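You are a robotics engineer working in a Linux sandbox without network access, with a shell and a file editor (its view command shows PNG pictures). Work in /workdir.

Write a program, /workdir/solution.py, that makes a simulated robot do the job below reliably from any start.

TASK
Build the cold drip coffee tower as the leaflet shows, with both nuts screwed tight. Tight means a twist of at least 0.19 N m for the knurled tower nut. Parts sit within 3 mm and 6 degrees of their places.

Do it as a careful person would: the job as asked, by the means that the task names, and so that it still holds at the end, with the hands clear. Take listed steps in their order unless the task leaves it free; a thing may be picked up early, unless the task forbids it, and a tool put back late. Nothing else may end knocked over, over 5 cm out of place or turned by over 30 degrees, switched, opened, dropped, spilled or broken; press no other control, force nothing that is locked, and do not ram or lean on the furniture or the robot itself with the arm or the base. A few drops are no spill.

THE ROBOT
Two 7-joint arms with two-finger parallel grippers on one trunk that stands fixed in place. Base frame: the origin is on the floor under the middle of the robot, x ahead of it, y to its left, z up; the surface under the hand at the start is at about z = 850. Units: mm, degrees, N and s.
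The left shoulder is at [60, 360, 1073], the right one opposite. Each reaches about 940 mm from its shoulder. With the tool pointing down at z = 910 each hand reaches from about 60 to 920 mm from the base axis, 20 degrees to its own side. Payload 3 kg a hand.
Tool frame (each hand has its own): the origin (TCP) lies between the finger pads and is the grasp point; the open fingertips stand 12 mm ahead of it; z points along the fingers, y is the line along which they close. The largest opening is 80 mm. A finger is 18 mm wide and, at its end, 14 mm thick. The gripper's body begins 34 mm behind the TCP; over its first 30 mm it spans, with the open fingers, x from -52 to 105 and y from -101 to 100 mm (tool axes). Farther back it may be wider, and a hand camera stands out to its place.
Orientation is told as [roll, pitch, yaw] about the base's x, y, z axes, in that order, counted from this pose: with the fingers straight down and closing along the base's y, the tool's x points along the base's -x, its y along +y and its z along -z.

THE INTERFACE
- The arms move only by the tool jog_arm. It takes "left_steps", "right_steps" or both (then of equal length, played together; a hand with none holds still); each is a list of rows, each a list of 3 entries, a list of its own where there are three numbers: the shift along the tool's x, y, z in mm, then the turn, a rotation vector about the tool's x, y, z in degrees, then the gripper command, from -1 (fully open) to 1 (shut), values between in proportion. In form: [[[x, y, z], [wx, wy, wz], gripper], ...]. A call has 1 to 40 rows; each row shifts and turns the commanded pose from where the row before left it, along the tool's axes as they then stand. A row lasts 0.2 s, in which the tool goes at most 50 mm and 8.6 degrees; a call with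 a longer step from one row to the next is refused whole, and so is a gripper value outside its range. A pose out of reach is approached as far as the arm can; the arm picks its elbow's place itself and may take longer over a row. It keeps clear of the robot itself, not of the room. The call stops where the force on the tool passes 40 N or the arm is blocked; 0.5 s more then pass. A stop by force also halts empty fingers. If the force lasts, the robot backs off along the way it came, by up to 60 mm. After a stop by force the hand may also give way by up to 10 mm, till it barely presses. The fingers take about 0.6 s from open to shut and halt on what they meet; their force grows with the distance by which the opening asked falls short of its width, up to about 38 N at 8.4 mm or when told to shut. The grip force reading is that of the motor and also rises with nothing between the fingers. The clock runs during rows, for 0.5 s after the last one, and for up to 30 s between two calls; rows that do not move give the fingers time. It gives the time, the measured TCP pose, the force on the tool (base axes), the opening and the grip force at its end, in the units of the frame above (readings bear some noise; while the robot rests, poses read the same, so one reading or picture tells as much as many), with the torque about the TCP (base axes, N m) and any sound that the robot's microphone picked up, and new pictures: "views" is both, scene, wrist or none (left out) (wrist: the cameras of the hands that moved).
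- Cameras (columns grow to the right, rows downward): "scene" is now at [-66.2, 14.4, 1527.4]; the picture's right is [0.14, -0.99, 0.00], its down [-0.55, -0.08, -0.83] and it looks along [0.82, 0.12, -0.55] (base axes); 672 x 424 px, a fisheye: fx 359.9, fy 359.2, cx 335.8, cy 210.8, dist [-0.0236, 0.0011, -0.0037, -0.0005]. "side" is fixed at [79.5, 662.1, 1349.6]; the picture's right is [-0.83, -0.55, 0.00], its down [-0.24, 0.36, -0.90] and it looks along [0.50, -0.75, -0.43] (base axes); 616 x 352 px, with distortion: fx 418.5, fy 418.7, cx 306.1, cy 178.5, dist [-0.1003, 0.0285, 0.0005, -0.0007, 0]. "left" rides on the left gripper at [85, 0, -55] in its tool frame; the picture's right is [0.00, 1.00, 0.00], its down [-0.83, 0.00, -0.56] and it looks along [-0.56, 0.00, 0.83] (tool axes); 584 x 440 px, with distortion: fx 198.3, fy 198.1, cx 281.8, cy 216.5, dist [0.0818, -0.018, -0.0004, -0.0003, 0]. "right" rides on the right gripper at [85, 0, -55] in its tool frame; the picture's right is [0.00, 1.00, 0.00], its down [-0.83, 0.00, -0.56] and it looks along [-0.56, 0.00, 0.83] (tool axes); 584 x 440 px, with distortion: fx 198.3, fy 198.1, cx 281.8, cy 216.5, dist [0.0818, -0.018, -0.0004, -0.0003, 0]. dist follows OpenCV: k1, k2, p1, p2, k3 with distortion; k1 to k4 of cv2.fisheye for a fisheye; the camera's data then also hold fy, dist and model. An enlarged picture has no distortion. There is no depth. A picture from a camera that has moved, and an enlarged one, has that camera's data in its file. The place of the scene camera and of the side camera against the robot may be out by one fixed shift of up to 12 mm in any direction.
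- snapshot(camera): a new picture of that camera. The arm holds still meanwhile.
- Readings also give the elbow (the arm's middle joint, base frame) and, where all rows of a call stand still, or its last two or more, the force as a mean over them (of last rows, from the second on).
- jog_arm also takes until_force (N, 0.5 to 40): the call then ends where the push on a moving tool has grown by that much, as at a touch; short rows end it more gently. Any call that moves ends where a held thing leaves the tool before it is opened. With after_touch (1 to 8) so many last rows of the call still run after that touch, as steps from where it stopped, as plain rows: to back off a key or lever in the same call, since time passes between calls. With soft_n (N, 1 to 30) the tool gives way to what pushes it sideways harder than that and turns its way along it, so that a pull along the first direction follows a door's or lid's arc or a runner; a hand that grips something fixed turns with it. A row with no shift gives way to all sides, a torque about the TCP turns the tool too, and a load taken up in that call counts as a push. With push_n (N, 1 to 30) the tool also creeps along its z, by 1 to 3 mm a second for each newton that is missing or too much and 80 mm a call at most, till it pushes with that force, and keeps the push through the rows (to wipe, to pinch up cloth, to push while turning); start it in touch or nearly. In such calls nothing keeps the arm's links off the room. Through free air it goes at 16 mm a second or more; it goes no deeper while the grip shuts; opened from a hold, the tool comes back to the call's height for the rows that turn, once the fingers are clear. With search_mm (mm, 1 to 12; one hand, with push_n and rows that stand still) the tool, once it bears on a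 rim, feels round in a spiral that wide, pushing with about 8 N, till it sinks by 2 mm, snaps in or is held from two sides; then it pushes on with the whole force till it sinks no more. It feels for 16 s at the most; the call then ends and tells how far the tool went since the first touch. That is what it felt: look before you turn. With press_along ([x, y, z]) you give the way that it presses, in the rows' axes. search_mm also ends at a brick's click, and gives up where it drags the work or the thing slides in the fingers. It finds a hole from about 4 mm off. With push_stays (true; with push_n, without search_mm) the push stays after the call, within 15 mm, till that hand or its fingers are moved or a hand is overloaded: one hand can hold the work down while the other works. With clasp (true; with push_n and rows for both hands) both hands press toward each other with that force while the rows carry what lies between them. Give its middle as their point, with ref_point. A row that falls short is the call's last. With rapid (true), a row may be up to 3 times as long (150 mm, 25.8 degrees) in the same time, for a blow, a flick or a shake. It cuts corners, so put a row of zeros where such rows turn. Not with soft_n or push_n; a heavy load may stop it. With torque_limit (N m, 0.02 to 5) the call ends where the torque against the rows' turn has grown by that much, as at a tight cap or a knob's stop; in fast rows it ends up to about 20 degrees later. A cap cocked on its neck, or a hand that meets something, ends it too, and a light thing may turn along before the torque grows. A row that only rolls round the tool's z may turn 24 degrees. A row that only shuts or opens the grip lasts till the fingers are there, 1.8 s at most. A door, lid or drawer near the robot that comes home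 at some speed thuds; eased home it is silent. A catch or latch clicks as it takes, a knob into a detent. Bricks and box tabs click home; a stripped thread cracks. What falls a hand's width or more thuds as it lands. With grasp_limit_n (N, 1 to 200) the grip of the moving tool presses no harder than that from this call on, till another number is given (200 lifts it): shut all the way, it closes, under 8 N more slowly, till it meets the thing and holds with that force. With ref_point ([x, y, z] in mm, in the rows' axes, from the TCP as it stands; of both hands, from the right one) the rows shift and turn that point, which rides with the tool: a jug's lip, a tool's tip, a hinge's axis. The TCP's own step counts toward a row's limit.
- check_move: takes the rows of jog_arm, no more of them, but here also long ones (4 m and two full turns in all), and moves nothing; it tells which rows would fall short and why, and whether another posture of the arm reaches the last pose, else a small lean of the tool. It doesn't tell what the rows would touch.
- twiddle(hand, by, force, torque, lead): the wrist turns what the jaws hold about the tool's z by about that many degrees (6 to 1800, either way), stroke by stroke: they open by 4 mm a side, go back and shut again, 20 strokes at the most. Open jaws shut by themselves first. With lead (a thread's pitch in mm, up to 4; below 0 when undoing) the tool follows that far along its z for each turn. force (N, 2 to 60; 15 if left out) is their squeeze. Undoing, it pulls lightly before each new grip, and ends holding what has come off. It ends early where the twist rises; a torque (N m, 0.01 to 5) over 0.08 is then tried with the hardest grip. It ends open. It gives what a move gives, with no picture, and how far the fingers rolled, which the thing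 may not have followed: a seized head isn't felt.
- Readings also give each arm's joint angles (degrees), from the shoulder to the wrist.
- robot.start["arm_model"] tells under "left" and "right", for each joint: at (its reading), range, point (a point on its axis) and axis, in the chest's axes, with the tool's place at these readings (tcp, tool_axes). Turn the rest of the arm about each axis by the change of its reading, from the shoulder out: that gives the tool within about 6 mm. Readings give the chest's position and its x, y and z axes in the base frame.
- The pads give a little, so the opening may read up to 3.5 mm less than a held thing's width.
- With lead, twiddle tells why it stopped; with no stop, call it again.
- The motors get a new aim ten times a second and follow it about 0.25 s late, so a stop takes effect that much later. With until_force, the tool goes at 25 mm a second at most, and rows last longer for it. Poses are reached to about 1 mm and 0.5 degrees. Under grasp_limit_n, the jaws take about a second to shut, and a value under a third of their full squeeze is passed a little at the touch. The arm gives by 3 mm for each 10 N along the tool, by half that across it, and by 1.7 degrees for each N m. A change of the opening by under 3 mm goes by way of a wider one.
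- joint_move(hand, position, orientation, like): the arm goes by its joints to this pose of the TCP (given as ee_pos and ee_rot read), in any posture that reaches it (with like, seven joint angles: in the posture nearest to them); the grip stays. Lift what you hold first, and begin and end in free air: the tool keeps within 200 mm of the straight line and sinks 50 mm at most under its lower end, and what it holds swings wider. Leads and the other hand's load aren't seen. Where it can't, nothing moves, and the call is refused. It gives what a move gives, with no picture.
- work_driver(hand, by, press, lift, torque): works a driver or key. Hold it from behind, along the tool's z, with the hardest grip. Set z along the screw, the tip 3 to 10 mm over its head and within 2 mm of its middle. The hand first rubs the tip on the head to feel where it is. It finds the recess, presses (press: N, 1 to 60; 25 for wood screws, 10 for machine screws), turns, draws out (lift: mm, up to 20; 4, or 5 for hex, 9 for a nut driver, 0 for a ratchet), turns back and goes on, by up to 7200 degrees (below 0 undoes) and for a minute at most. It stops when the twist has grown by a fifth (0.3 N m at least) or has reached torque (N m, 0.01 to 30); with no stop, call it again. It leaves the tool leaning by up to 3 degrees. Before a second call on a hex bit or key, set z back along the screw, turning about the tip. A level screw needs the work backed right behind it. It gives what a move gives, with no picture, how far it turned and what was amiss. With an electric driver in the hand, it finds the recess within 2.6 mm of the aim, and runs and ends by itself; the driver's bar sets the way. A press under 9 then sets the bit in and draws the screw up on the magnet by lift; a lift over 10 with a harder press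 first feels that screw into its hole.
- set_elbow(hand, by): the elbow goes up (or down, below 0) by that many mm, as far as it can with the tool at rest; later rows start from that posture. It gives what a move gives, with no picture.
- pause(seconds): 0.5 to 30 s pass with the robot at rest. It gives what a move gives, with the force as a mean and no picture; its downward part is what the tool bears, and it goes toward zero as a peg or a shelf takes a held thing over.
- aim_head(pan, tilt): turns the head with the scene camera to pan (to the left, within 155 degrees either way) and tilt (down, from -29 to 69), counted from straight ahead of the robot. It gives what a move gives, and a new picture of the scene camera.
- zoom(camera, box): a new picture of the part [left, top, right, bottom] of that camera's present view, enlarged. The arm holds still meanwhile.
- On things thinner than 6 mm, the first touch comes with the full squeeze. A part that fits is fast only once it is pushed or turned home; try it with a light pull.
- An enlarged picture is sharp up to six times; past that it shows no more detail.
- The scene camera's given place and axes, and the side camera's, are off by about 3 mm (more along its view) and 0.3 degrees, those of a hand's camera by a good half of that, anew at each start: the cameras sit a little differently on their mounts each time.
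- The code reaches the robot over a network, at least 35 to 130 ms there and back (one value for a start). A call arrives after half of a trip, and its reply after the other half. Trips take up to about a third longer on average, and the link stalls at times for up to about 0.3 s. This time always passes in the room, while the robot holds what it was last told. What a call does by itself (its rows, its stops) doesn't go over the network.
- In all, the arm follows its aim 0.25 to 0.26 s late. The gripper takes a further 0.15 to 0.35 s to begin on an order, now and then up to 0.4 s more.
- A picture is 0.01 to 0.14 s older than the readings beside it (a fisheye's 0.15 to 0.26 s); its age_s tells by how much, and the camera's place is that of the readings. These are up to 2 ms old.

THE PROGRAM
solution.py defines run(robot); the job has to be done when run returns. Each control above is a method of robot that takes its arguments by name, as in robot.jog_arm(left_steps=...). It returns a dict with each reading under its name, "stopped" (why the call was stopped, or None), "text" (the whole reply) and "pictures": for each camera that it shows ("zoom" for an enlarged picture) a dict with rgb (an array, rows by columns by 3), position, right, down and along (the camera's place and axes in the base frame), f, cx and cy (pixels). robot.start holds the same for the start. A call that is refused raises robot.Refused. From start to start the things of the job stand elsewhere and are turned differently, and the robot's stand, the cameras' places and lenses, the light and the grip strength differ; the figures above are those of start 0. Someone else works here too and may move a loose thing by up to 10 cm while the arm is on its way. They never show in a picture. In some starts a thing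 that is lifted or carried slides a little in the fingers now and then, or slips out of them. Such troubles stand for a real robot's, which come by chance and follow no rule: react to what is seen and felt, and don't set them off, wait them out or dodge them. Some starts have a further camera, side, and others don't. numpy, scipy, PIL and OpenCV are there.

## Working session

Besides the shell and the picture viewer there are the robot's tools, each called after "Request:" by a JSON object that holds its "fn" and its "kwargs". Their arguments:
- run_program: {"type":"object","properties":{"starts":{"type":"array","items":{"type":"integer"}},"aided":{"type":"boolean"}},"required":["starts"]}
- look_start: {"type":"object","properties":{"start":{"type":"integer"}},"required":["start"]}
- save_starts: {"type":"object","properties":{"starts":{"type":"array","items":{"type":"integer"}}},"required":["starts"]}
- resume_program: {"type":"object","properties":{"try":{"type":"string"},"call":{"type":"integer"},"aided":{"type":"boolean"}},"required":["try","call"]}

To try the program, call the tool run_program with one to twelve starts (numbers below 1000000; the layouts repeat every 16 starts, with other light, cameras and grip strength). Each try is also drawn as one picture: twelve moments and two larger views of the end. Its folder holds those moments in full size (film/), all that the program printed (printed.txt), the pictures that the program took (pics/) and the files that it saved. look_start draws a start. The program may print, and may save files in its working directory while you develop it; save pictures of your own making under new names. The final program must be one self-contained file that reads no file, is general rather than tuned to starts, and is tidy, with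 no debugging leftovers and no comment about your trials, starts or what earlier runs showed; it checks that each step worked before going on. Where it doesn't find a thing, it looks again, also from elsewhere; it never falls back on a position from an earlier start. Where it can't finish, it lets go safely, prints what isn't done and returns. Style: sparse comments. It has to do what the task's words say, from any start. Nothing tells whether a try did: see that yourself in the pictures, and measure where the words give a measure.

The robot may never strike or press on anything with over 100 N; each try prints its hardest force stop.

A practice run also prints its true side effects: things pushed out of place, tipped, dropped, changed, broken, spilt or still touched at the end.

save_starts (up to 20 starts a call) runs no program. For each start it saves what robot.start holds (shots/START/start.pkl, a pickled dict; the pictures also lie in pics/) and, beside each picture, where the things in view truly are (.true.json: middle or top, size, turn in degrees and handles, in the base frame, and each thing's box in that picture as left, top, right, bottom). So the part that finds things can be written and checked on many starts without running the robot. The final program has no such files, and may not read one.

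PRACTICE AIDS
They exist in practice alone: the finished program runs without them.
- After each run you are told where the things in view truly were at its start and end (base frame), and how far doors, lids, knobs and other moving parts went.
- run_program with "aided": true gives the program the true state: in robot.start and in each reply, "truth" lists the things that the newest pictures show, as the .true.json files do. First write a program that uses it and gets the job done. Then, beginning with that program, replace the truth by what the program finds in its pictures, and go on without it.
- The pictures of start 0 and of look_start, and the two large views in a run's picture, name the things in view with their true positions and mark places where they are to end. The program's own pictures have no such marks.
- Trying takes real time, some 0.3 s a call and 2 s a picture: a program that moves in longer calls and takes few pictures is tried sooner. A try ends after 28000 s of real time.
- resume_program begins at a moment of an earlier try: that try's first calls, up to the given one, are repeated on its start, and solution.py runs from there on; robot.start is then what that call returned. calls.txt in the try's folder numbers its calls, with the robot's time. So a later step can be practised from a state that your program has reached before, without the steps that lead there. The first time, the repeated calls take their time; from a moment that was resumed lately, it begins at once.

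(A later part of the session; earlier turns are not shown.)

```bash
cd /workdir; cat src/45_find.py; cat dev/sab.py; cat dev/off.py
```

```text
# ---------------------------------------------------------------- finding the parts

def ground_grid(low, high, level, grain=3):
    x, y = np.mgrid[low[0]:high[0]:grain, low[1]:high[1]:grain]
    return np.dstack([x, y, np.full(x.shape, level)]).astype(float)


def tone_map(views, tones, ground):
    """The share of the views that show one of these colours at each point."""
    votes, seen = 0, 0
    for view in views:
        shown, uv = view.sees(ground), view.project(ground)
        votes, seen = votes + shown * np.max([sample(view.tones[t], uv) for t in tones], 0), seen + shown
    return (votes / np.maximum(seen, min(2, len(views)))).astype('f')


def resting(shape, rot, point):
    """The pose with that rotation whose middle is over the point and whose lowest spot is level with it."""
    return pose(point - np.r_[apply(rot, shape.middle)[:2], apply(rot, shape.skin)[:, 2].min()]) @ rot


def sightings(shape, rots, share, ground, count):
    """Places where the colour map looks like the shape's footprint: for each, poses from likely to unlikely."""
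    grain = norm(ground[1, 0] - ground[0, 0])
    half, maps = int((shape.size + 18) / grain), []
    for rot in rots:
        mask = np.zeros((2 * half + 1,) * 2, 'f')
        mask[tuple(np.rint(apply(rot, shape.skin - shape.middle)[:, :2] / grain).astype(int).T + half)] = 1
        mask = cv2.morphologyEx(mask, cv2.MORPH_CLOSE, np.ones((3, 3)))
        around = cv2.dilate(mask, np.ones((11, 11))) - cv2.dilate(mask, np.ones((3, 3)))
        maps.append(cv2.filter2D(share ** 2, -1, mask / mask.sum() - around / around.sum()))
    maps = np.array(maps)
    best = maps.max(0)
    tops = (best == cv2.dilate(best, np.ones((11, 11)))) & (best > 0.12)
    for top in np.argwhere(tops)[np.argsort(-best[tops])[:count]]:
        window = tuple(slice(max(i - 4, 0), i + 5) for i in top)
        scores, points = maps[(..., *window)].reshape(len(rots), -1), ground[window].reshape(-1, 3)
        yield [resting(shape, rots[i], points[scores[i].argmax()]) for i in np.argsort(-scores.max(1))]


def merit(shape, T, views, screens=()):
    return edge_match(shape, T, views, screens) * np.sqrt(tone_match(shape, T, views))


def settle(shape, guesses, views, spread, screens=(), trusted=1):
    """The best fit that the guesses lead to, the first few also without a wide search: its merit and pose."""
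    frames = [T @ pose(shape.middle) for T in guesses]
    rough = [(*seek(shape, T, views, spread, frame, screens), frame) for T, frame in zip(guesses, frames)]
    fine = [polish(shape, T, views, spread, frame, screens, (0.8, 0.4, 0.2))
            for T, _, frame in sorted(rough, key=lambda fit: -fit[1])[:3]]
    fine += [polish(shape, T, views, spread, frame, screens) for T, frame in zip(guesses[:trusted], frames)]
    return max(((merit(shape, T, views, screens), T) for T in fine), key=lambda fit: fit[0])


def find_knob(T, views, screens=()):
    """The valve's pose, spun to where its knob shows, and how clearly it does."""
    spins = [T @ turn(angle * Z) for angle in range(0, 360, 8)]
    screens = (*screens, (VALVE_BODY, T))
    scores = [edge_match(KNOB, S @ KNOB_PLACE, views, screens, 1) * tone_match(KNOB, S @ KNOB_PLACE, views) for S in spins]
    T = spins[np.argmax(scores)]
    knob = polish(KNOB, T @ KNOB_PLACE, views, (FIXED,) * 5 + (4,), T, screens)
    return knob @ inv(KNOB_PLACE), max(scores)


def fit_loose(kind, guesses, views, floors, screens=(), slack=4):
    """The pose of a part that lies about, and how sure that is (about 1 for a clear sighting)."""
    shape = VALVE_BODY if kind.shape is VALVE else kind.shape
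    tilt = 0.1 if shape is BASE else min(14, 70 * slack / shape.size)
    spin = 1.5 * slack if kind.period == 180 else FIXED
    close = slack < 3
    score, T = settle(shape, guesses, views, (slack, slack, slack, tilt, tilt, spin), screens, close)
    if len(views) == 1:  # one picture tells little about the distance
        ray = apply(T, shape.middle) - views[0].eye
        T = pose(ray * apply(guesses[0] - T, shape.middle)[2] / ray[2]) @ T
    flats = [about(apply(S, shape.middle), align(S[:3, 2] * np.sign(S[2, 2]), Z)) @ S
             for S in (*guesses[:close], T) if abs(S[2, 2]) > 0.96 and not kind.period]
    flats = [shift(z=gap) @ S for S in flats for gap in floors - apply(S, shape.skin)[:, 2].min() if abs(gap) < 6]
    if flats:
        fit = settle(shape, flats, views, (2, 2, 0.4, 0.1, 0.1, FIXED), screens, len(flats))
        if fit[0] > (0.7 if len(floors) == 1 else 0.92) * score:
            score, T = fit
    if kind.shape is VALVE and score > 0.4 * kind.usual:
        spun, clarity = find_knob(T, views, screens)
        T = spun if clarity > 0.06 else T
    return score / kind.usual, T


def candidates(kind, views, ground, count, screens=(), leans=(0,)):
    """Possible poses of that kind of part over the ground grid, each with how sure it is."""
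    shape = VALVE_BODY if kind.shape is VALVE else kind.shape
    found = []
    for tilt in leans:
        stride = 360 if tilt % 180 == 0 else 50 if shape.size < 20 or tilt < 30 else 20
        spins = range(0, 180, 10) if kind.period == 180 else range(0, 345, stride)
        rots = [turn(spin * Z) @ turn(tilt * Y) for spin in spins]
        heights = apply(rots[0], shape.solids[0][0].skin)[:, 2] - apply(rots[0], shape.skin)[:, 2].min()
        foot = 0 if shape is BASE else 12 if kind.period == 180 else TRAY / 2
        height = 30 if shape.tones == ['glass'] else np.percentile(heights, 70)
        share = tone_map(views, shape.tones[:2], ground + (foot + height) * Z)
        for guesses in sightings(shape, rots, share, ground + foot * Z, count):
            found.append(fit_loose(kind, guesses[:7 if tilt else 2], views, ground[0, 0, 2] + [0, TRAY], screens,
                                   6 if shape.size > 40 else 4))
    return found


def overlap(a, b):
    """Whether much of either part lies within the other's bounds."""
    for one, other in ((a, b), (b, a)):
        points, (low, high) = apply(inv(one.pose), other.skin), one.kind.shape.solids[0][0].bounds
        if ((points > low - 1) & (points < high + (1, 1, 10))).all(1).mean() > 0.35:
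            return True
    return False


def possible(part, known, floor):
    """Whether there is room for the part there, given the known parts, of which the base is the first."""
    skin, tower = part.skin, [p for p in known if p.seat is not None]
    own = apply(inv(known[0].pose), skin)
    sunk = (np.abs(own) < (82, 47, DECK - 3)).all(1) | (skin[:, 2] < min(floor - 6, known[0].pose[2, 3] - 5))
    touching = cKDTree(np.vstack([p.skin for p in tower])).query(skin)[0] < 3.2
    return sunk.mean() < 0.05 and touching.mean() < 0.55 and not any(overlap(part, p) for p in known if p not in tower)


def identify(kinds, views, grounds, known, screens=(), least=0.52):
    """As many of the listed kinds of part as the views show, apart from the known parts."""
    offers, found = [], {}
    for stage, odds in enumerate((1, 0.92, 0.85)):
        for kind in dict.fromkeys(kinds):
            leans = ((0,), kind.leans, range(15, 180, 15) if kind.leans else ())[stage]
            sure = sum(part.kind is kind and (score > 0.62 if stage == 2 else score > 0.75 and lean(part.pose) < 6)
                       for part, score in found.items())
            if sure < kinds.count(kind):
                count = 7 if kind.shape in (NUT, COLUMN) else 4 if kind.shape.tones == ['glass'] else 3
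                offers += [(score * odds, Part(kind, T)) for ground in grounds[:1 if stage == 2 else None] for score, T
                           in candidates(kind, views, ground, count if ground is grounds[0] else 1, screens, leans)]
        found = {}
        for score, part in sorted(offers, key=lambda offer: -offer[0]):
            if (score > least and sum(p.kind is part.kind for p in found) < kinds.count(part.kind)
                    and possible(part, [*known, *found], grounds[0][0, 0, 2])):
                found[part] = score
    return list(found)


def name_plate_shows(T, views):
    """The most brass that any view shows where the name plate should be."""
    points = apply(T, NAME_PLATE)
    facing = [v for v in views if unit(v.eye - points[0]) @ T[:3, 1] < -0.2 and v.sees(points).mean() > 0.8]
    shares = [sample(v.tones['name plate'], v.project(points)).mean() for v in facing]
    return np.mean(shares) if shares else 0.35


class Terrain:
    """The heights of the trays, and of whatever else is on the counter but is not one of the parts."""

    def __init__(self, views, ground, parts):
        self.ground, self.level = ground, ground[0, 0, 2]
        covered = np.zeros(ground.shape[:2], 'B')
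        for part in parts:
            cv2.fillConvexPoly(covered, cv2.convexHull(self.cells(part.skin)[:, ::-1].astype(np.int32)), 1)
        self.heights = np.zeros(covered.shape, 'f')
        tray = (tone_map(views, ['tray'], ground + TRAY * Z) > 0.55).astype('B')
        tray = cv2.morphologyEx(cv2.morphologyEx(tray, cv2.MORPH_OPEN, np.ones((4, 4))), cv2.MORPH_CLOSE, np.ones((9, 9)))
        for contour in cv2.findContours(tray, cv2.RETR_EXTERNAL, cv2.CHAIN_APPROX_SIMPLE)[0]:
            if cv2.contourArea(contour) > 1500:
                box = np.rint(cv2.boxPoints(cv2.minAreaRect(contour))).astype(np.int32)
                cv2.fillConvexPoly(self.heights, box, TRAY)
                for ends in sorted(zip(box, np.roll(box, 1, 0)), key=lambda side: norm(side[0] - side[1]))[:2]:
                    cv2.line(self.heights, *ends, 2 * TRAY, 2)
        for part in parts:
            if part.kind.shape in (DARK_SHELF, PALE_SHELF):
                self.heights[tuple(self.cells(apply(part.pose, SHELF_RESTS)).T)] = part.middle[2] - self.level
            elif part.kind.shape is COLUMN and abs(part.pose[2, 2]) > 0.9:
                self.heights[tuple(self.cells(part.middle[None])[0])] = PEG_TOP
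        steel = tone_map(views, ['sink'], ground)
        strips = cv2.blur(steel, (31, 153), borderType=cv2.BORDER_CONSTANT)
        rim = strips[:, :-31] - strips[:, 31:]
        self.sink = ground[np.unravel_index(rim.argmax(), rim.shape)] - (8, 170, 0)
        self.heights[(self.from_sink(ground) < 0) & (self.heights == 0)] = -BOWL_DEPTH
        self.other, standing = np.zeros(covered.shape, 'f'), cv2.dilate(covered, np.ones((7, 7))) == 0
        standing &= (self.heights == 0) & (cv2.blur(steel, (15, 15)) < 0.5)
        self.bare = (tone_map(views, ['counter', 'tray'], ground) > 0.25) | (self.heights == TRAY)
        for height in (10, 30, 60, 100, 150):
            standing &= tone_map(views, ['counter', 'tray'], ground + 0.6 * height * Z) < 0.1
            self.other[cv2.morphologyEx(standing.astype('B'), cv2.MORPH_OPEN, np.ones((7, 7))) > 0] = height

    def cells(self, points):
        index = np.rint((points - self.ground[0, 0])[:, :2] / norm(self.ground[1, 0] - self.ground[0, 0]))
        return np.clip(index, 0, np.subtract(self.ground.shape[:2], 1)).astype(int)

    def from_sink(self, points):
        """How far outside the sink's opening the points are."""
        return norm(np.maximum(np.abs(points - self.sink)[..., :2] - BOWL + BOWL_CORNER, 0)) - BOWL_CORNER

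    def floor(self, point):
        return self.level - BOWL_DEPTH * (point[2] < self.level)

    def floors(self, part):
        """The heights of what lies under and right beside the part."""
        near = norm((self.ground - part.middle)[..., :2]) < part.kind.shape.radius + 5
        return self.level + np.unique([*self.heights[near], self.heights[tuple(self.cells(part.middle[None])[0])]])

    @cached_property
    def relief(self):
        return as_balls((self.ground + self.heights[..., None] * Z)[self.heights > 0])

    @cached_property
    def bowl(self):
        """The sink's walls and the counter round it."""
        points = ground_grid(self.sink - 330, self.sink + 330, self.level, 15)
        out = self.from_sink(points)
        walls = [points[np.abs(out + depth / 5) < 11] - depth * Z for depth in range(0, BOWL_DEPTH, 15)]
        return as_balls(np.vstack([points[out > 0] + 15 * Z, *walls]), 5)

    @cached_property
    def clutter(self):
        walls = [self.ground[(self.other >= h) & (cv2.erode(self.other, np.ones((3, 3))) < h + 15)] + h * Z
                 for h in range(10, 150, 15)]
        return as_balls(thinned(np.vstack(walls), 12))

    @cached_property
    def backdrop(self):
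        """The leaning leaflet (the widest thing at the back), the tall things beside it, the wall and the tap."""
        xs, ys = self.ground[:, 0, 0], self.ground[0, :, 1]
        things = cv2.morphologyEx(((self.other > 0) & (xs[:, None] > 650)).astype('B'), cv2.MORPH_CLOSE, np.ones((1, 11)))
        things[-1, :3] = 1
        _, labels, stats, _ = cv2.connectedComponentsWithStats(things)
        leaflet = labels == 1 + stats[1:, cv2.CC_STAT_WIDTH].argmax()
        feet = np.where(leaflet, xs[:, None], np.inf).min(0)
        wall = np.median(feet[leaflet.any(0)]) + 105
        fronts = np.where((self.other > 100) & ~leaflet & (xs[:, None] > wall - 165), xs[:, None], np.inf).min(0)
        balls = []
        for y, height in itertools.product(range(-800, 801, 24), range(10, 640, 24)):
            near = np.abs(ys - y) < 15
            x = min((feet[near] + height / 2).min(initial=wall), fronts[near].min(initial=wall) if height < 250 else wall)
            balls += [(deeper + 15, y, self.level + height, 17) for deeper in np.arange(x, wall + 1, 40)]
        tap = self.sink[:2] + along_polygon(TAP, 25)[0]
        return np.vstack([balls, *(as_balls(raised(tap, self.level + height), 30) for height in range(0, 331, 30))])

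    def free_spots(self, radius, parts, wish, count):
        """Flat, bare places with room around them, each with its cost; wish gives a cost for any point."""
        free = self.bare & (cv2.dilate(self.heights, np.ones((3, 3))) == self.heights)
        free[:np.argmax(self.heights.any(1))] = False
        empty = np.ones(free.shape, 'B')
        for part in parts:
            empty[tuple(self.cells(part.skin).T)] = 0
        edge, room = (3 * cv2.distanceTransform(mask.astype('B'), cv2.DIST_L2, 5) - radius for mask in (free, empty))
        cost = np.where((edge > 12) & (room > 22), wish(self.ground) + np.maximum(80 - room, 0) / 10, np.inf)
        spots = []
        while len(spots) < count and np.isfinite(cost).any():
            index = np.unravel_index(cost.argmin(), cost.shape)
            spots.append((self.ground[index] + self.heights[index] * Z, cost[index]))
            cost[norm(self.ground - self.ground[index]) < 70] = np.inf
        return spots

    def even(self, points):
        cells = tuple(self.cells(points).T)
        return np.ptp(self.heights[cells]) == 0 and not self.other[cells].any()

# practice only: drops parts on purpose to exercise the recovery
global P_TILT, P_TOWER
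P_TILT, P_TOWER = 0.45, 0.0
rg = np.random.default_rng(int(abs(j.arms[0].tool[:3, 3]).sum() * 10)); done = set(); carry0 = Job.carry
def carry(j, step, rg=rg, done=done, carry0=carry0):
    arm = j.carrier; part = arm.load
    if step not in done and part.kind.name == step.name:
        done.add(step); u = rg.random()
        if u < P_TILT:
            pl = j.planner(); tall = part.kind.shape.height > 45; slant = rg.uniform(25, 45) if 'shelf' in step.name else rg.uniform(55, 80) if tall else rg.uniform(85, 125)
            spots = [t.pose[:3, 3] for t in j.rests(part)]; spots = list({tuple(s): s for s in spots}.values())
            tools = np.array([pose(s + (70 + max(0, slant - 60) * 2.2 + 40 * tall) * Z) @ S @ turn(k * slant * Y) @ DOWN for s in spots for S in SPINS for k in (1, -1)])
            idx, q = arm.chain.postures(tools); ok = np.flatnonzero(pl.clearance(arm, q) > 12) if len(q) else []
            if len(ok):
                i = ok[np.argmin(np.abs(q[ok] - arm.joints).sum(1) * rg.uniform(.5, 1, len(ok)))]; pl.travel(arm, tools[idx[i]], q[i])
                j.release(arm, 40); arm.rise(30); arm.lost = part; raise Trouble(f'TEST DROP {step.name} {slant:.0f}')
        elif u < P_TILT + P_TOWER:
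            arm, target, tool = carry0(j, step)
            if target.tilt is None:
                arm.reach(pose(rg.uniform(8, 35) * circle(12)[rg.integers(12)]) @ arm.aim); j.release(arm, 40); arm.lost = part; raise Trouble(f'TEST DROP {step.name} on tower')
    return carry0(j, step)
Job.carry = carry
_run(j)
import glob,pickle,time,sys
for f in sorted(glob.glob('/workdir/src/*.py')): exec(compile(open(f).read(),f,'exec'))
def cam_of(p): return pose(p['position'],Rotation.from_matrix(np.transpose([p['right'],p['down'],p['along']])).as_matrix())
def mkview(l,cast=(0,0)):
    p=l['pic']; return View(cv2.imdecode(p['rgb'],1),l['tool']@CAMERA_MOUNT,p['f'],(p['cx'],p['cy']),l['tool'],80,cast)
def survey(s):
    d=pickle.load(open(f'/workdir/data/c{s}.pkl','rb')); V=[]; d['cast']={}
    for h in('left','right'):
        v=[top_view([mkview(l) for l in d['log'] if l['hand']==h and l['tag']==f'survey{k}'],850) for k in range(3)]
        d['cast'][h]=c=counter_cast(v)
        for x in v: x.cast=c
        V+=v
    return d,V
SH={'tower base':BASE,'glass carafe':CARAFE,'carafe funnel':FUNNEL,'brass column':COLUMN,'dark shelf':DARK_SHELF,'pale shelf':PALE_SHELF,'grounds glass':GLASS,'filter disc':FILTER,'drip spreader':SPREADER,'drip valve':VALVE,'tank bung':BUNG,'water tank':TANK,'tank lid':LID}
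def truth_pose(t): return shift(t['centre'][0],t['centre'][1],t['foot_top_z'][0])@turn([0,0,t['yaw']])@(shift(0,7.5) if 'valve' in t['name'] else np.eye(4))
def draw(view,items,crop=None,size=300,gain=1.5,step=2):
    im=np.clip(view.rgb*float(gain),0,255).astype('B')
    if crop is None: k=size/im.shape[1]; o=np.zeros(2); hh=int(im.shape[0]*k)
    else:
        r=crop[1]*view.scale(crop[0]); o=view.project(crop[0])-r; k=size/2/r; hh=size
    im=cv2.warpAffine(im,np.array([[k,0,-o[0]*k],[0,k,-o[1]*k]]),(size,hh),flags=cv2.INTER_CUBIC)
    for sh,T in items:
        L=Outline(sh,T,view,step)
        for p,s in zip((L.uv-o)*k,L.support()): cv2.circle(im,(int(p[0]*8),int(p[1]*8)),7,(0,255,0) if s>.3 else (255,0,0),-1,cv2.LINE_AA,3)
    return im
def grid(ims,cols,out='/workdir/pics/s.png'):
    h=max(i.shape[0] for i in ims); w=max(i.shape[1] for i in ims); W=np.zeros((-(-len(ims)//cols)*h,cols*w,3),'B')
    for k,i in enumerate(ims): W[k//cols*h:k//cols*h+i.shape[0],k%cols*w:k%cols*w+i.shape[1]]=i
    cv2.imwrite(out,W[...,::-1])
np.set_printoptions(suppress=True,linewidth=200,precision=2)
LAY=(0,1,2,3,4,5,6,7,8,9,10,12,13)
def cached(s):
    V,t=pickle.load(open(f'/tmp/v{s}.pkl','rb')); return [View(v[0].astype('f'),*v[1:]) for v in V],t
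PAL=dict(black=(0,0,0),steel=(0,0,255),cream=(255,255,255),glass=(0,255,0),walnut=(120,60,20),beech=(255,160,120),brass=(255,220,0),red=(255,0,0),tray=(0,160,200))
def tones_pic(v):
    im=np.full(v.rgb.shape,128,'B')
    for t,c in PAL.items(): im[v.tones[t]>0]=c
    return im
def seen_in(name,minscale=1.4,maxtilt=0):
    cal=pickle.load(open('/workdir/data/cal.pkl','rb')); G=[]
    for s in LAY:
        d=pickle.load(open(f'/workdir/data/c{s}.pkl','rb'))
        for t in [t for t in d['truth'] if t['name']==name and t['tilt']<=maxtilt][:1]:
            T=truth_pose(t); V=[]
            for l in d['log']:
                p=l['pic']; C=l['tool']@CAMERA_MOUNT; C=nudged(C,C,cal[s,l['hand']]); v=View(None,C,p['f'],(p['cx'],p['cy']),l['tool'],80,(0,0))
                uv=v.project(apply(T,SH[name].skin))
                if (uv>0).all() and (uv<(584,443)).all() and v.scale(T[:3,3])>minscale: v.rgb=cv2.imdecode(p['rgb'],1); V.append(v)
            if V: G.append(dict(V=V,T=T))
    return G
Terrain.sink=np.array([766.,-615,850])
class Fake:
    class Refused(Exception): pass
class Rec:
    def __init__(s,run):
        s.d=d=glob.glob(f'/workdir/runs/{run}')[0]; s.E,s.T=pickle.load(open(d+'/episodes.pkl','rb')); s.start=pickle.load(open(d+'/start.pkl','rb'))
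        s.V=[v for f in sorted(glob.glob(d+'/views*.pkl')) for v in pickle.load(open(f,'rb'))]
    def view(s,i): v=s.V[i]; w=View(cv2.imdecode(v[0],1),*v[1:7]); w.truth=v[7]; w.id=i; return w
    def views(s,e): e=s.E[e]; return [s.view(i) for i in [i for a in e['args'] if isinstance(a,list) for i in a]+list(range(e['v0'],e['v1']))]
    def job(s,e,when='before'):
        r=Fake(); r.start=s.start; j=Job(r); st=s.E[e][when]; j.arms[0].readings.update(st['readings'])
        j.parts=[Part(KINDS[n],**d) for n,d in st['parts']]; j.base=j.parts[0] if j.parts else None
        j.built={STEPS[k]:j.parts[p] for k,p in st['built'].items()}
        for a,d in zip(j.arms,st['arms']): vars(a).update(d); a.load=None if d['load'] is None else j.parts[d['load']]
        if s.T: j.terrain=Terrain.__new__(Terrain); vars(j.terrain).update(s.T)
        return j
def setq(arm,q):
    T=arm.chain.forward(q[None])[0][0]; arm.readings.update({arm.side+'_joint angles':q,arm.side+'_ee_pos':T[:3,3],arm.side+'_ee_rot':Rotation.from_matrix((T@DOWN)[:3,:3]).as_euler('xyz',True)})
```

```bash
cd /workdir; cat src/30_shapes.py; sed -n 1,200p src/20_chain.py | grep -n "def \|^[A-Z_]* =" ; cat dev/lg; cat dev/ep.py; ls runs | tail -30
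```

```text
# ---------------------------------------------------------------- shapes of the parts

def along_polygon(polygon, step):
    """Evenly spread points on a closed polygon, and its direction at each."""
    sides = np.roll(polygon, -1, 0) - polygon
    ends = np.cumsum(norm(sides))
    count = max(8, int(ends[-1] / step))
    s = (np.arange(count) + 0.5) * ends[-1] / count
    i = np.searchsorted(ends, s)
    return polygon[i] + sides[i] - unit(sides[i]) * (ends[i] - s)[:, None], unit(sides[i])


def raised(points, z):
    return np.column_stack([points, np.full(len(points), float(z))])


class Stencil:
    """A filled polygon with holes, shrunk a little so that its own edge doesn't count as inside."""

    def __init__(self, polygons):
        self.low = polygons[0].min(0) - 1
        mask = np.zeros((5 * (polygons[0].max(0) + 1 - self.low)).astype(int)[::-1], np.uint8)
        cv2.fillPoly(mask, [np.rint(5 * (p - self.low)).astype(np.int32) for p in polygons], 1)
        self.mask = cv2.erode(mask, np.ones((3, 3))) > 0

    def covers(self, a, b):
        rows = np.clip(5 * (b - self.low[1]) + 0.5, 0, self.mask.shape[0] - 1).astype(int)
        columns = np.clip(5 * (a - self.low[0]) + 0.5, 0, self.mask.shape[1] - 1).astype(int)
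        return self.mask[rows, columns]


class Turned:
    """A solid of revolution about z; the profile (radius, z) runs up the outside and down the inside."""

    def __init__(self, tone, *profile):
        self.tone, self.profile = tone, np.array(profile, float)
        self.stencil = Stencil([self.profile - (self.profile[:, :1] == 0) * [1, 0]])
        spots = np.vstack([self.profile, along_polygon(self.profile, 6)[0]])
        self.skin = np.vstack([r * circle(4 * int(1 + r / 3.5)) + z * Z for r, z in spots if r > 0])
        self.bounds = np.array([self.skin.min(0), self.skin.max(0)])

    def inside(self, p):
        return self.stencil.covers(np.hypot(p[..., 0], p[..., 1]), p[..., 2])

    def edges(self, eye, step):
        points, tangents = [], []
        for (r, z), (r1, z1) in zip(self.profile, np.roll(self.profile, -1, 0)):
            if r > 0:
                ring = circle(max(10, int(2 * np.pi * r / step)))
                points.append(r * ring + z * Z)
                tangents.append(ring[:, [1, 0, 2]] * (-1, 1, 0))
            if abs(z1 - z) > 2.5 and r > 0:
                cosine = (r + (r1 - r) * (eye[2] - z) / (z1 - z)) / max(np.hypot(*eye[:2]), 1e-6)
                s = (np.arange(count := 1 + int(abs(z1 - z) / step))[:, None] + 0.5) / count
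                for side in (-1, 1) if abs(cosine) < 1 else ():
                    angle = np.arctan2(eye[1], eye[0]) + side * np.arccos(cosine)
                    out = np.array([np.cos(angle), np.sin(angle), 0])
                    line = (r1 - r) * out + (z1 - z) * Z
                    points.append(r * out + z * Z + s * line)
                    tangents.append(np.tile(unit(line), (count, 1)))
        return np.vstack(points), np.vstack(tangents)


class Plate:
    """An outline with holes, drawn out from one height to another."""

    def __init__(self, tone, heights, *polygons):
        self.tone, self.heights, self.polygons = tone, heights, [np.array(p, float) for p in polygons]
        self.stencil = Stencil(self.polygons)
        rim = self.edges(None, 5)[0]
        low, high = self.bounds = np.array([rim.min(0), rim.max(0)])
        grid = np.mgrid[low[0] + 3:high[0]:6, low[1] + 3:high[1]:6].reshape(2, -1)
        self.skin = np.vstack([rim, raised(grid.T[self.stencil.covers(*grid)], heights[1])])

    def inside(self, p):
        low, high = self.heights
        return self.stencil.covers(p[..., 0], p[..., 1]) & (p[..., 2] > low + 0.2) & (p[..., 2] < high - 0.2)

    def edges(self, eye, step):
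        points, tangents = map(np.vstack, zip(*(along_polygon(p, step) for p in self.polygons)))
        return np.vstack([raised(points, z) for z in self.heights]), np.tile(raised(tangents, 0), (2, 1))


class Shape:
    """A rigid thing made of solids, each given alone or with its pose."""

    def __init__(self, *solids):
        self.solids = [s if isinstance(s, tuple) else (s, np.eye(4)) for s in solids]
        self.skin = np.vstack([apply(T, s.skin) for s, T in self.solids])
        self.tones = list(dict.fromkeys(s.tone for s, _ in self.solids))
        self.height, self.radius = self.skin[:, 2].max(), norm(self.skin[:, :2]).max()
        self.middle = self.height / 2 * Z
        self.size = norm(self.skin - self.middle).max()
        waist = self.skin[norm(self.skin[:, :2]) > self.radius - 1, 2]
        self.flip = about((waist.min() + waist.max()) / 2 * Z, turn(180 * X))

    def placed(self, T):
        return [(s, T @ own) for s, own in self.solids]

    def hides(self, points, eye):
        """Which of the points (own frame) it hides from the eye."""
        hidden = np.zeros(len(points), bool)
        for solid, T in self.solids:
            if solid.tone != 'glass':
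                start, ray = apply(inv(T), points), unit(eye - points) @ T[:3, :3] + 1e-9
                a, b = (solid.bounds[:, None] - start) / ray
                enter, leave = np.maximum(np.minimum(a, b).max(1), 0.6), np.maximum(a, b).min(1)
                cut = (enter < leave) & ~hidden
                steps = np.linspace(enter[cut], leave[cut], 24, axis=1)[..., None]
                hidden[cut] = solid.inside(start[cut, None] + steps * ray[cut, None]).any(1)
        return hidden

    def edges(self, eye, step):
        """Points on the edges and outlines that the eye (own frame) sees, and their directions."""
        found = [(T, *s.edges(apply(inv(T), eye), step)) for s, T in self.solids]
        points = np.vstack([apply(T, p) for T, p, _ in found])
        tangents = np.vstack([t @ T[:3, :3].T for T, _, t in found])
        shown = ~self.hides(points, eye)
        return points[shown], tangents[shown]


def arc(x, radius, first=0, last=345):
    a = np.radians(np.linspace(first, last, 1 + int((last - first) / 10)))
    return np.column_stack([x + radius * np.cos(a), radius * np.sin(a)])


def shelf(tone, hole):
    half = np.vstack([arc(ROD_X, 14, -90, 90), arc(0, 30, 27.8, 152.2)])
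    return Shape(Plate(tone, (0, 10), np.vstack([half, -half]), arc(0, hole), arc(ROD_X, 4.8), arc(-ROD_X, 4.8)))


ROD_X, ROD_TOP, DECK = 62, 258, 24
TRAY, PEG_TOP = 8, 30
BOWL, BOWL_CORNER, BOWL_DEPTH = np.array([214, 190]), 90, 144  # half the sink's opening, and so on
TAP = np.array([(210, -245), (80, -150), (115, -245)])  # its foot, spout and lever, from the sink's middle
ROD = Turned('steel', (0, DECK), (4, DECK), (4, ROD_TOP - 2.4), (2.9, ROD_TOP), (0, ROD_TOP))
BASE = Shape(Plate('black', (4.2, DECK - 0.5), np.array([(1, 1), (-1, 1), (-1, -1), (1, -1)]) * (84.85, 49.85)),
             Turned('brass', (30, DECK), (34, DECK), (34, 31), (31, 31), (30, 30)),
             (ROD, shift(ROD_X)), (ROD, shift(-ROD_X)))
NAME_PLATE = np.array([(x, -50, z) for x in range(-27, 28, 3) for z in (10, 14, 18)], float)
CARAFE = Shape(Turned('glass', (0, 0), (29, 0), (29, 72), (26, 72), (26, 4), (0, 4)))
FUNNEL = Shape(Turned('black', (5.3, 0), (25, 0), (25, 6), (29.4, 6), (29.4, 16), (5.3, 2)))
COLUMN = Shape(Turned('brass', (5.7, 0), (7.3, 0), (7.3, 100), (5.7, 100), (4.5, 98.8), (4.5, 1.2)))
DARK_SHELF, PALE_SHELF = shelf('walnut', 16), shelf('beech', 7.5)
SHELF_RESTS = np.array([(x * side, y, 0) for x in range(36, 45, 2) for y in range(-25, 26, 2) for side in (1, -1)])
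GLASS = Shape(Turned('glass', (3.5, 0), (15, 0), (15, 10), (25, 10), (25, 72), (22, 72), (22, 14), (3.5, 14)))
FILTER = Shape(Turned('cream', (0, 0), (21, 0), (21, 4), (0, 4)),
               Turned('steel', (0, 4), (2.5, 4), (2.5, 38.5), (6, 38.5), (6, 48), (5, 49), (0, 49)))
SPREADER = Shape(Turned('steel', (0, 0), (21, 0), (21, 6), (26.3, 6), (26.3, 16), (25.3, 16), (19.5, 6), (19.5, 1.2),
                        (0, 1.2)))
NUT = Shape(Turned('brass', (4.5, 0), (12.7, 0), (12.9, 16.4), (11, 18.6), (0, 18.6), (0, 16), (4.5, 16)))
VALVE_BODY = Shape(Turned('brass', (0, 0), (2, 0), (6.6, 8), (6.6, 24.5), (20, 24.5), (20, 33.5), (19, 34.5), (8, 34.5),
                          (8, 47), (7, 48), (0, 48)))
KNOB = Shape(Turned('black', (0, 0), (4.6, 0), (4.6, 9), (0, 9)))
KNOB_PLACE = shift(0, -26, 29.5) @ turn(90 * X)
VALVE = Shape(*VALVE_BODY.solids, *KNOB.placed(KNOB_PLACE))
BUNG = Shape(Turned('red', (8.3, 0.3), (13.9, 0.3), (13.9, 10.9), (12.8, 12), (9.3, 12), (8.3, 11)))
TANK = Shape(Turned('glass', (14.5, 0), (19, 0), (19, 12), (29, 12), (29, 38), (29, 58), (29, 78), (29, 92), (26, 92),
                    (26, 16), (14.5, 16)))
LID = Shape(Turned('walnut', (0, 0), (25.3, 0), (25.3, 7), (29.5, 7), (29.5, 11), (27.5, 13), (0, 13)),
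            Turned('brass', (0, 13), (7.7, 13), (7.7, 25.3), (6, 27), (0, 27)))
HOLDER = Shape(Turned('shade', (0, 0), (12.7, 0), (12.7, 25), (7.7, 25), (0, 25)))


@dataclass(eq=False)
class Kind:
    name: str
    shape: Shape
    usual: float  # the merit of a clear sighting
    grips: tuple  # width and height of the places to hold it, the best first
    leans: tuple = ()  # how it can lie when it has fallen over
    period: int = 0  # the turn after which it looks the same; 0 if it is round
    reversible: bool = False


KINDS = {kind.name: kind for kind in (
    Kind('base', BASE, 0.54, (), period=180),
    Kind('holder', HOLDER, 0.5, ()),
    Kind('carafe', CARAFE, 0.38, ((58, 61), (58, 66), (58, 70), (58, 38), (58, 10)), (90, 180)),
    Kind('funnel', FUNNEL, 0.54, ((58.8, 16.2), (58.8, 19), (58.8, 11), (58.8, 4)), (18, 180)),
    Kind('column', COLUMN, 0.53, ((14.6, 89), (14.6, 95), (14.6, 72), (14.6, 45), (14.6, 12)), (90,), reversible=True),
    Kind('dark shelf', DARK_SHELF, 0.5, ((60, 7), (60, 11), (60, 13)), period=180, reversible=True),
    Kind('pale shelf', PALE_SHELF, 0.6, ((60, 7), (60, 11), (60, 13)), period=180, reversible=True),
    Kind('grounds glass', GLASS, 0.31, ((50, 61), (50, 66), (50, 70), (50, 38), (50, 20)), (90, 180)),
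    Kind('filter', FILTER, 0.5, ((12, 48), (12, 44), (42, 2)), (109,)),
    Kind('spreader', SPREADER, 0.5, ((52.6, 16.2), (52.6, 19), (52.6, 11), (52.6, 4)), (18, 180)),
    Kind('nut', NUT, 0.56, ((25.4, 13), (25.4, 16), (25.4, 19), (25.4, 9), (25.4, 4)), (24, 90, 180)),
    Kind('valve', VALVE, 0.47, ((16, 45), (16, 48), (16, 50), (40, 32), (13.2, 13)), (28, 53, 90, 131, 180), 360),
    Kind('bung', BUNG, 0.62, ((27.6, 11), (27.6, 13.5), (27.6, 16), (27.6, 6)), (24, 90), reversible=True),
    Kind('tank', TANK, 0.27, ((58, 81), (58, 86), (58, 90), (58, 50), (58, 22)), (90, 180)),
    Kind('lid', LID, 0.5, ((15.4, 24), (15.4, 27.5), (59, 10)), (18, 147, 180)))}


@dataclass(eq=False)
class Part:
    kind: Kind
    pose: np.ndarray
    seat: np.ndarray = None  # its pose on the tower's base, once it is built in

    @property
    def middle(self):
        return apply(self.pose, self.kind.shape.middle)

    @property
    def skin(self):
        return apply(self.pose, self.kind.shape.skin)


3:HAND_BODY = np.array([
7:CAMERA_MOUNT = shift(85, 0, -55) @ turn(-34.216 * Y) @ turn(90 * Z)
10:def hand_boxes(width):
19:def hand_gap(tools, boxes, balls):
35:def segment_gap(a, b, points):
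46:    def __init__(self, start, side):
55:    def forward(self, q):
68:    def solve(self, q, goals, rounds=12):
85:    def slack(self, q):
89:    def postures(self, goals, swings=(0, 45, 85, -40)):
106:    def links(self, q):
116:    def arm_gap(self, q, balls, floor):
#!/bin/bash
# lg RUN [from_call to_call] : with range shows moves as well
f=$(ls -d /workdir/runs/$1 /workdir/runs/$1_* 2>/dev/null| head -1)/log.txt
if [ -n "$2" ]; then awk -v a=$2 -v b=$3 '$1>=a && $1<=b' $f | grep -v -E " view |> refit|> observe"; else grep -E "> fit_in|< (choose|observe|refit|inspect|search)|!|REFUSED|TEXT|Error" $f; fi | sed -E 's/ +/ /g; s/\[ /[/g; s/ \]/]/g; s/,//g; s/until_force/uf/; s/ [0-9.]+s (None )?/ /; s/TRUE-EST/TE/' | cut -c1-${W:-175}
# ep.py RUN E1,E2,.. [size] [raw]: the views of these episodes with the fitted outlines
exec(open('/workdir/dev/off.py').read())
R=Rec(sys.argv[1] if '_' in sys.argv[1] else sys.argv[1]+'_*'); ims=[]; size=int(sys.argv[3]) if len(sys.argv)>3 else 300
for e in map(int,sys.argv[2].split(',')):
    j=R.job(e,'after'); E=R.E[e]; V=R.views(e); items=[]
    for a in E['args']:
        if isinstance(a,tuple) and a[0]=='part' and E['name']!='search_near': p=j.parts[a[1]]; items=[(p.kind.shape,p.pose)]
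    if E['name']=='observe': V=V[-1:]
    if E['name']=='refit_tower': items=[(j.tower,j.base.pose)]
    if E['name']=='search_near': items=[(p.kind.shape,p.pose) for p in j.parts]
    for v in V:
        if E['name']=='refit_hold': a=j.arms[E['args'][0]=='right']; items=[(a.load.kind.shape,v.tool@a.hold)]
        im=draw(v,[] if 'raw' in sys.argv else items,size=size,gain=1.3,step=1.5); cv2.putText(im,f'E{e} v{v.id}',(2,12),0,.4,(255,255,0)); ims.append(im)
grid(ims,min(len(ims),1500//size))
023_start2
024_start2
025_start2
026_start2
027_start53
027_start55
027_start56
027_start60
027_start62
027_start63
027_start64
027_start66
028_start100
028_start102
028_start103
028_start104
028_start105
028_start106
028_start107
028_start109
028_start97
028_start99
029_start0
029_start1
029_start3
029_start4
029_start5
029_start6
029_start7
029_start8
```

```bash
cd /workdir; cat src/20_chain.py; cat dev/why.py; cat dev/why3.py; cat dev/t14.py
```

```text
# ---------------------------------------------------------------- the arm's shape and kinematics

HAND_BODY = np.array([
    [[-21, -102, -118], [21, 102, -34]], [[-29, -45, -115], [29, 45, -75]], [[-53, -17, -85], [-20, 17, -45]],
    [[74, -14, -89], [112, 14, -51]], [[20, -7, -102], [85, 7, -68]], [[-26, -92, -157], [26, 92, -113]],
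    [[-38, -60, -165], [38, 60, -113]]], float)
CAMERA_MOUNT = shift(85, 0, -55) @ turn(-34.216 * Y) @ turn(90 * Z)


def hand_boxes(width):
    """Boxes (low and high corner, tool frame) of the hand; the first two are the pads."""
    boxes = []
    for half, y0, y1, z0, z1 in ((9, 0, 14.5, -6, 12), (10, 9, 21, -16, -6), (10.5, 11, 26.5, -34, -16)):
        y0, y1 = y0 + width / 2, y1 + width / 2
        boxes += [[[-half, y0, z0], [half, y1, z1]], [[-half, -y1, z0], [half, -y0, z1]]]
    return np.concatenate([boxes, HAND_BODY])


def hand_gap(tools, boxes, balls):
    """Least distance from the hand, at each tool pose, to the balls (x, y, z, radius)."""
    gaps = np.full(len(tools), 99.0)
    mid, half = (a.T[..., None].astype('f') for a in (boxes.mean(1), np.ptp(boxes, axis=1) / 2))
    centres, radii = np.ascontiguousarray(balls.T[:3], 'f'), balls[:, 3].astype('f')
    for i, T in enumerate(np.float32(tools)):
        p = T[:3, :3].T @ (centres - T[:3, 3:])
        near = (np.abs(p - np.float32([[30], [0], [-140]])) - radii < [[120], [135], [190]]).all(0)
        if near.any():
            p = np.ascontiguousarray(p[:, near])
            squares = (np.maximum(np.abs(p[:, None] - mid) - half, 0) ** 2).sum(0).min(0)
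            wrist = np.maximum(np.hypot(*p[:2]) - 45, 0) ** 2 + np.maximum(np.abs(p[2] + 201) - 89, 0) ** 2
            gaps[i] = min(99, (np.sqrt(np.minimum(squares, wrist)) - radii[near]).min())
    return gaps


def segment_gap(a, b, points):
    """Distances (segments by points) from the segments a-b to the points."""
    ab = b - a
    rel = points[None] - a[:, None]
    s = np.clip(np.einsum('nmk,nk->nm', rel, ab) / (ab * ab).sum(1)[:, None], 0, 1)
    return norm(rel - s[..., None] * ab[:, None])


class Chain:
    """Kinematics of one arm, for many postures at once."""

    def __init__(self, start, side):
        model, chest = start['arm_model'][side], pose(start['chest position'], np.transpose(start['chest axes']))
        self.at = np.array(model['at'])
        self.low, self.high = np.transpose(model['range'])
        self.points = apply(chest, model['point'])
        self.axes = unit(model['axis']) @ chest[:3, :3].T
        self.tool = chest @ pose(model['tcp'], Rotation.from_matrix(np.transpose(model['tool_axes'])).as_matrix())
        self.inward = 1 if side == 'right' else -1

    def forward(self, q):
        rot, origin = np.tile(np.eye(3), (len(q), 1, 1)), np.zeros((len(q), 3))
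        points, axes = [], []
        for point, axis, angle in zip(self.points, self.axes, np.radians(q - self.at).T[..., None, None]):
            points.append(rot @ point + origin)
            axes.append(rot @ axis)
            K = np.cross(np.eye(3), axis)
            rot = rot @ (np.eye(3) + np.sin(angle) * K + (1 - np.cos(angle)) * (K @ K))
            origin = points[-1] - rot @ point
        T = np.tile(np.eye(4), (len(q), 1, 1))
        T[:, :3, :3], T[:, :3, 3] = rot, origin
        return T @ self.tool, np.stack(points, 1), np.stack(axes, 1)

    def solve(self, q, goals, rounds=12):
        """The postures that least joint motion leads to from q, and whether they reach the goals."""
        q, miss = np.array(q, float), np.zeros(len(q))
        todo = np.arange(len(q))
        for _ in range(rounds):
            T, points, axes = self.forward(q[todo])
            spin = np.radians(rotvec(goals[todo, :3, :3] @ T[:, :3, :3].transpose(0, 2, 1)))
            error = np.hstack([(goals[todo, :3, 3] - T[:, :3, 3]) / 400, spin])
            J = np.concatenate([np.cross(axes, T[:, None, :3, 3] - points) / 400, axes], 2)
            step = (J @ np.linalg.solve(J.transpose(0, 2, 1) @ J + 1e-3 * np.eye(6), error[..., None]))[..., 0]
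            q[todo] += np.degrees(step / np.maximum(1, np.abs(step).max(1, keepdims=True) / 0.5))
            miss[todo] = norm(error)
            todo = todo[miss[todo] > 1e-3]
            if not len(todo):
                break
        return q, miss < 3e-3

    def slack(self, q):
        """Degrees left before a joint's end or a stretched elbow."""
        return np.minimum(np.minimum(q - self.low, self.high - q).min(-1), 2 * (q[..., 3] - 36))

    def postures(self, goals, swings=(0, 45, 85, -40)):
        """Postures with the elbow at several heights: the index of the goal that each reaches, and its joints."""
        index = np.repeat(np.arange(len(goals)), len(swings))
        swing = np.tile(swings, len(goals))
        wrists = goals[index, :3, 3] - 207 * goals[index, :3, 2] - self.points[0]
        q = np.tile([0.0, 15, 0, 95, 0, 75, 0], (len(index), 1))
        q[:, 0] = self.inward * heading(wrists)
        q += swing[:, None] * np.array([-0.7, 0, 1, 0, -0.4, 0, 0]) + np.abs(swing)[:, None] * np.eye(7)[1] * 0.3
        T, _, axes = self.forward(q)
        roll = heading(np.einsum('nki,nk->ni', T[:, :3, :3], goals[index, :3, 0]))
        q[:, 6] += roll * np.sign((axes[:, 6] * T[:, :3, 2]).sum(1))
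        q, reached = self.solve(q, goals[index], 25)
        middle = (self.low + self.high) / 2
        q = middle + wrap(q - middle)
        good = reached & (self.slack(q) > 8)
        return index[good], q[good]

    def links(self, q):
        """The arm above the hand as capsules (ends and radius)."""
        _, points, axes = self.forward(q)
        shoulder, elbow, wrist = points[:, 1], points[:, 3], points[:, 5]
        fore = axes[:, 4] * np.sign((axes[:, 4] * (wrist - elbow)).sum(1, keepdims=True))
        side = axes[:, 5] * self.inward
        return [(shoulder, elbow, 72), (elbow - 55 * axes[:, 3], elbow + 55 * axes[:, 3], 62),
                (wrist - 384 * fore, wrist - 225 * fore, 58), (wrist - 220 * fore + 45 * side, wrist + 80 * side, 50),
                (wrist - 12 * side, wrist + 85 * side, 57)]

    def arm_gap(self, q, balls, floor):
        gap = np.full(len(q), 99.0)
        for a, b, radius in self.links(q)[1:]:
            gap = np.minimum(gap, np.minimum(a[:, 2], b[:, 2]) - radius - floor)
            ends = np.vstack([a, b])
            reach = radius + 40 + balls[:, 3:]
            near = balls[((balls[:, :3] > ends.min(0) - reach) & (balls[:, :3] < ends.max(0) + reach)).all(1)]
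            for i in range(0, len(q) if len(near) else 0, 200):
                d = segment_gap(a[i:i + 200], b[i:i + 200], near[:, :3]) - near[:, 3] - radius
                gap[i:i + 200] = np.minimum(gap[i:i + 200], d.min(1))
        return gap


exec(open('/workdir/dev/off.py').read())
R=Rec(sys.argv[1]); e=[i for i,e in enumerate(R.E) if e['name']=='choose_grip'][-1] if len(sys.argv)<3 else int(sys.argv[2]); j=R.job(e); st=STEPS[R.E[e]['args'][0][1]]
part=next(p for p in j.loose if p.kind.name==st.name); pl=j.planner(True); print(part.pose[:3,3],lean(part.pose),'level',pl.level, j.base.pose[:3,3])
for (width,height),pitch in itertools.product(part.kind.grips,range(-75,76,15)):
    grasp=shift(z=height)@turn(pitch*Y)@DOWN@shift(z=-3); tools=part.pose@SPINS@grasp
    ways=[tools@shift(z=-b) for b in (15,40,80)]+[shift(z=50)@tools]; boxes=hand_boxes(pl.opening(width)); spot=tools[0,:3,3]
    g=[np.min([hand_gap(T,boxes,b) for T in (tools,*ways)],0) for b in (as_balls(part.skin),within(pl.terrain.relief,spot,170),pl.balls(part),pl.terrain.backdrop)]
    hc=pl.hand_cost(tools,pl.opening(width),ways,as_balls(part.skin),pl.balls(part))
    pc=pl.pick_costs(j.arms,part,SPINS@grasp,width); plc=pl.place_costs(j.arms,part,grasp,width,j.seats(st)[0])
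    print(height,pitch,'self/relief/others/back ok',[(x>l).sum() for x,l in zip(g,(.7,1,2.5,6))],'hand',np.isfinite(hc).sum(),'pick',[np.isfinite(c[0]).sum() for c in pc],'place',[np.isfinite(c[0]).sum() for c in plc], 'back best', np.where(g[2]>2.5,g[3],-99).max().round())
exec(open('/workdir/dev/off.py').read())
R=Rec(sys.argv[1]); e=int(sys.argv[2]); j=R.job(e); st=STEPS[R.E[e]['args'][0][1]]
part=next(p for p in j.loose if p.kind.name==st.name); pl=j.planner(True,14)
spin=heading(part.pose[2,:3]); width,height=part.kind.grips[0]
for pitch in (-90,-60,60,90):
    grasp=turn(spin*Z)@shift(z=height)@turn(pitch*Y)@DOWN@shift(z=-3); tools=part.pose@SPINS@grasp
    ways=[tools@shift(z=-b) for b in (15,40,80)]+[shift(z=50)@tools]
    hc=pl.hand_cost(tools,pl.opening(width),ways,as_balls(part.skin),pl.balls(part))
    g2=hand_gap(tools,hand_boxes(width+3),as_balls(part.skin))
    for i in np.flatnonzero(np.isfinite(hc)):
      if i in (0,12):
       for a in j.arms:
        idx,q=a.chain.postures(tools[i:i+1]); o=[]
        for T in (tools[i],pl.stand_off(part,tools[i]),shift(z=pl.lift(part))@tools[i]):
            if len(q):
                q2,ok=a.chain.solve(q,np.tile(T,(len(q),1,1))); o.append((ok*1,a.chain.slack(q2).round(),a.chain.arm_gap(q2,pl.bulk(a,part),pl.level+20).round()))
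        print(pitch,i,round(g2[i],1),a.side,len(q),*[' '.join(map(str,x))+' |' for x in o])
# planner: the step's part has fallen over somewhere near where it stood
exec(open('/workdir/dev/t13.py').read())
def fallen(l,k,n):
    rg=np.random.default_rng([l,k,n]); J=state(l,k); p=[p for p in J.loose if p.kind.name==STEPS[k].name][0]; L=J.terrain.level
    J.parts=[o for o in J.parts if o is p or o.kind is not p.kind or o.seat is not None]
    if p.middle[2]<L or not p.kind.leans: return J,None
    others=cKDTree(np.vstack([o.skin for o in J.parts if o is not p])[:,:2]); bd=J.terrain.backdrop; was=p.pose
    for _ in range(60):
        d=rg.uniform(20,110)*apply(turn(rg.uniform(0,360)*Z),X); at=np.r_[(was[:3,3]+d)[:2],L]; at[2]+=np.clip(J.terrain.heights[tuple(J.terrain.cells(at[None])[0])],0,8)
        p.pose=resting(p.kind.shape,turn(rg.uniform(0,360)*Z)@turn(rg.choice([a for a in p.kind.leans if a>30])*Y),at)
        if others.query(p.skin[:,:2])[0].min()>4 and J.terrain.even(p.skin) and cKDTree(bd[:,:3]).query(p.skin)[0].min()>22 and J.terrain.from_sink(p.skin).min()>0 and at[0]>380: return J,p
    return J,None
if sys.argv[0].endswith('t14.py'):
  ALL=STEPS; tot=0
  for l,k,n in eval(sys.argv[1]):
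        STEPS=ALL
        try: J,p=fallen(l,k,n)
        except ValueError: continue
        if p is None: continue
        t0=time.time(); h=f'{p.kind.name} {p.middle[:2].round()} {lean(p.pose):.0f}'; STEPS=ALL[k:k+1]; o=play(J); print((l,k,n),h,f'{time.time()-t0:.0f}s',*[x[4:] if x[3]==':' else x for x in o][-4:],flush=True)
```

```bash
cd /workdir; W=200 dev/lg 029_start8 | tail -60
```

```text
 306 465.4 < refit_tower True d[-0.52 1.5 0.01] r[-0. -0.01 0.15] [616.7 30.7 848.6] lean 0.0 yaw -91.6
 310 468.6 < refit_hold d[-0.05 -0.21 0.07] r[0.13 -0.27 0.07] TE [0.5 0.9 1.1] tilt 1 yaw -92.0
 310 468.6 < refit_tower True d[0.18 -0.2 0.04] r[-0.01 -0.01 -0.02] [616.9 30.5 848.6] lean 0.0 yaw -91.6
 343 497.5 < refit_tower False d[0. 0. 0.] r[0. 0. -0.] [616.9 30.5 848.6] lean 0.0 yaw -91.6
 343 497.5 < inspect True [0.2 0.3 123.9] lean 0.0 yaw -0.0 TE [0.7 0.7 1.5] tilt 0 yaw -92.0
 343 497.5 > fit_in E100 ('step' 5 'grounds glass')
 343 497.5 < choose_grip right part [883.7 -151.6 850.5] lean 0.0 yaw -0.0 grasp [-2. -0.5 68.1] lean 135.0 yaw -165.0 tool [881.6 -152.2 918.7] lean 135.0 yaw -165.0 q [13. 37. 2. 99. 1. -1. -2.]
 348 506.6 < observe True d[0.54 0.56 -0.39] r[0.02 0.03 0.] [884.2 -151. 850.1] lean 0.1 yaw -0.0 TE [-0.2 0.1 -0.1] tilt 0 yaw 117.0
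 350 509.9 < observe True d[-0.17 -0.23 0.11] r[-0.03 0.02 0.] [884. -151.3 850.3] lean 0.0 yaw -0.0 TE [-0.1 0.3 -0.3] tilt 0 yaw 117.0
 356 521.0 < refit_hold d[-0.04 -0.25 -0.28] r[0.07 -0.14 -0.02] TE [-0.3 -0.2 -0.1] tilt 0 yaw 101.0
 357 521.0 < refit_tower True d[-0.31 0.41 0.66] r[0. 0.01 -0.24] [616.5 30.9 849.3] lean 0.0 yaw -91.8
 362 528.5 < refit_hold d[0.34 0.06 -0.32] r[-0.09 0.3 0.02] TE [0.7 -0.3 -0.6] tilt 0 yaw 101.0
 362 528.5 < refit_tower True d[0.34 -0.28 0.28] r[0.02 0. 0.12] [616.9 30.6 849.6] lean 0.1 yaw -91.7
 374 540.8 < refit_tower True d[-0.4 0.22 0.2] r[0.02 0.01 0.1] [616.5 30.8 849.8] lean 0.1 yaw -91.6
 374 540.8 < inspect True [-0.3 1. 124.5] lean 0.0 yaw 0.0 TE [0.3 0. -0.3] tilt 0 yaw 101.0
 374 540.8 > fit_in E114 ('step' 6 'filter')
 374 540.8 < choose_grip left part [764.2 27.9 849.5] lean 0.0 yaw -0.0 grasp [0.2 0.8 50.9] lean 165.0 yaw 75.0 tool [764.4 28.6 900.4] lean 165.0 yaw 75.0 q [37. 52. -29. 59. 39. 76. -98.]
 379 552.0 < observe True d[0.01 0.22 -0.25] r[0.05 -0.01 -0.] [764.2 28.1 849.3] lean 0.0 yaw -0.0 TE [0.8 -0.1 0.2] tilt 0 yaw 88.0
 381 556.1 < observe True d[0.12 0.05 0.1] r[0.03 0. -0.] [764.3 28.1 849.4] lean 0.1 yaw -0.0 TE [0.7 -0.1 0.1] tilt 0 yaw 88.0
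 390 571.9 ! fit_in Trouble('TEST DROP filter 78')
 398 583.2 < search_near 
 445 655.7 < search_near 
 445 655.7 < search_all 
 467 673.8 < search_sink 
 509 754.4 < search_near 
 509 754.4 < search_all 
 531 773.8 < search_sink 
 577 852.4 < search_near 
 577 852.4 < search_all 
 599 871.7 < search_sink 
 647 951.4 < search_near 
 647 951.4 < search_all 
 668 971.3 < search_sink 
 715 1050.1 < search_near 
 715 1050.1 < search_all 
 737 1071.9 < search_sink 
 784 1153.4 < search_near 
 784 1153.4 < search_all 
 806 1172.6 < search_sink 
 848 1250.3 < search_near 
 848 1250.3 < search_all 
 870 1269.0 < search_sink 
 916 1346.0 < search_near 
 916 1346.0 < search_all 
 937 1363.8 < search_sink 
 986 1447.3 < search_near 
 986 1447.3 < search_all 
1007 1464.8 < search_sink 
1054 1544.4 < search_near 
1054 1544.4 < search_all 
1076 1562.8 < search_sink 
1123 1642.5 < search_near 
1123 1642.5 < search_all 
1145 1661.0 < search_sink 
1187 1739.2 < search_near 
1187 1739.2 < search_all 
1209 1758.1 < search_sink 
1255 1838.1 < search_near 
1255 1838.1 < search_all 
1277 1859.0 < search_sink 
```

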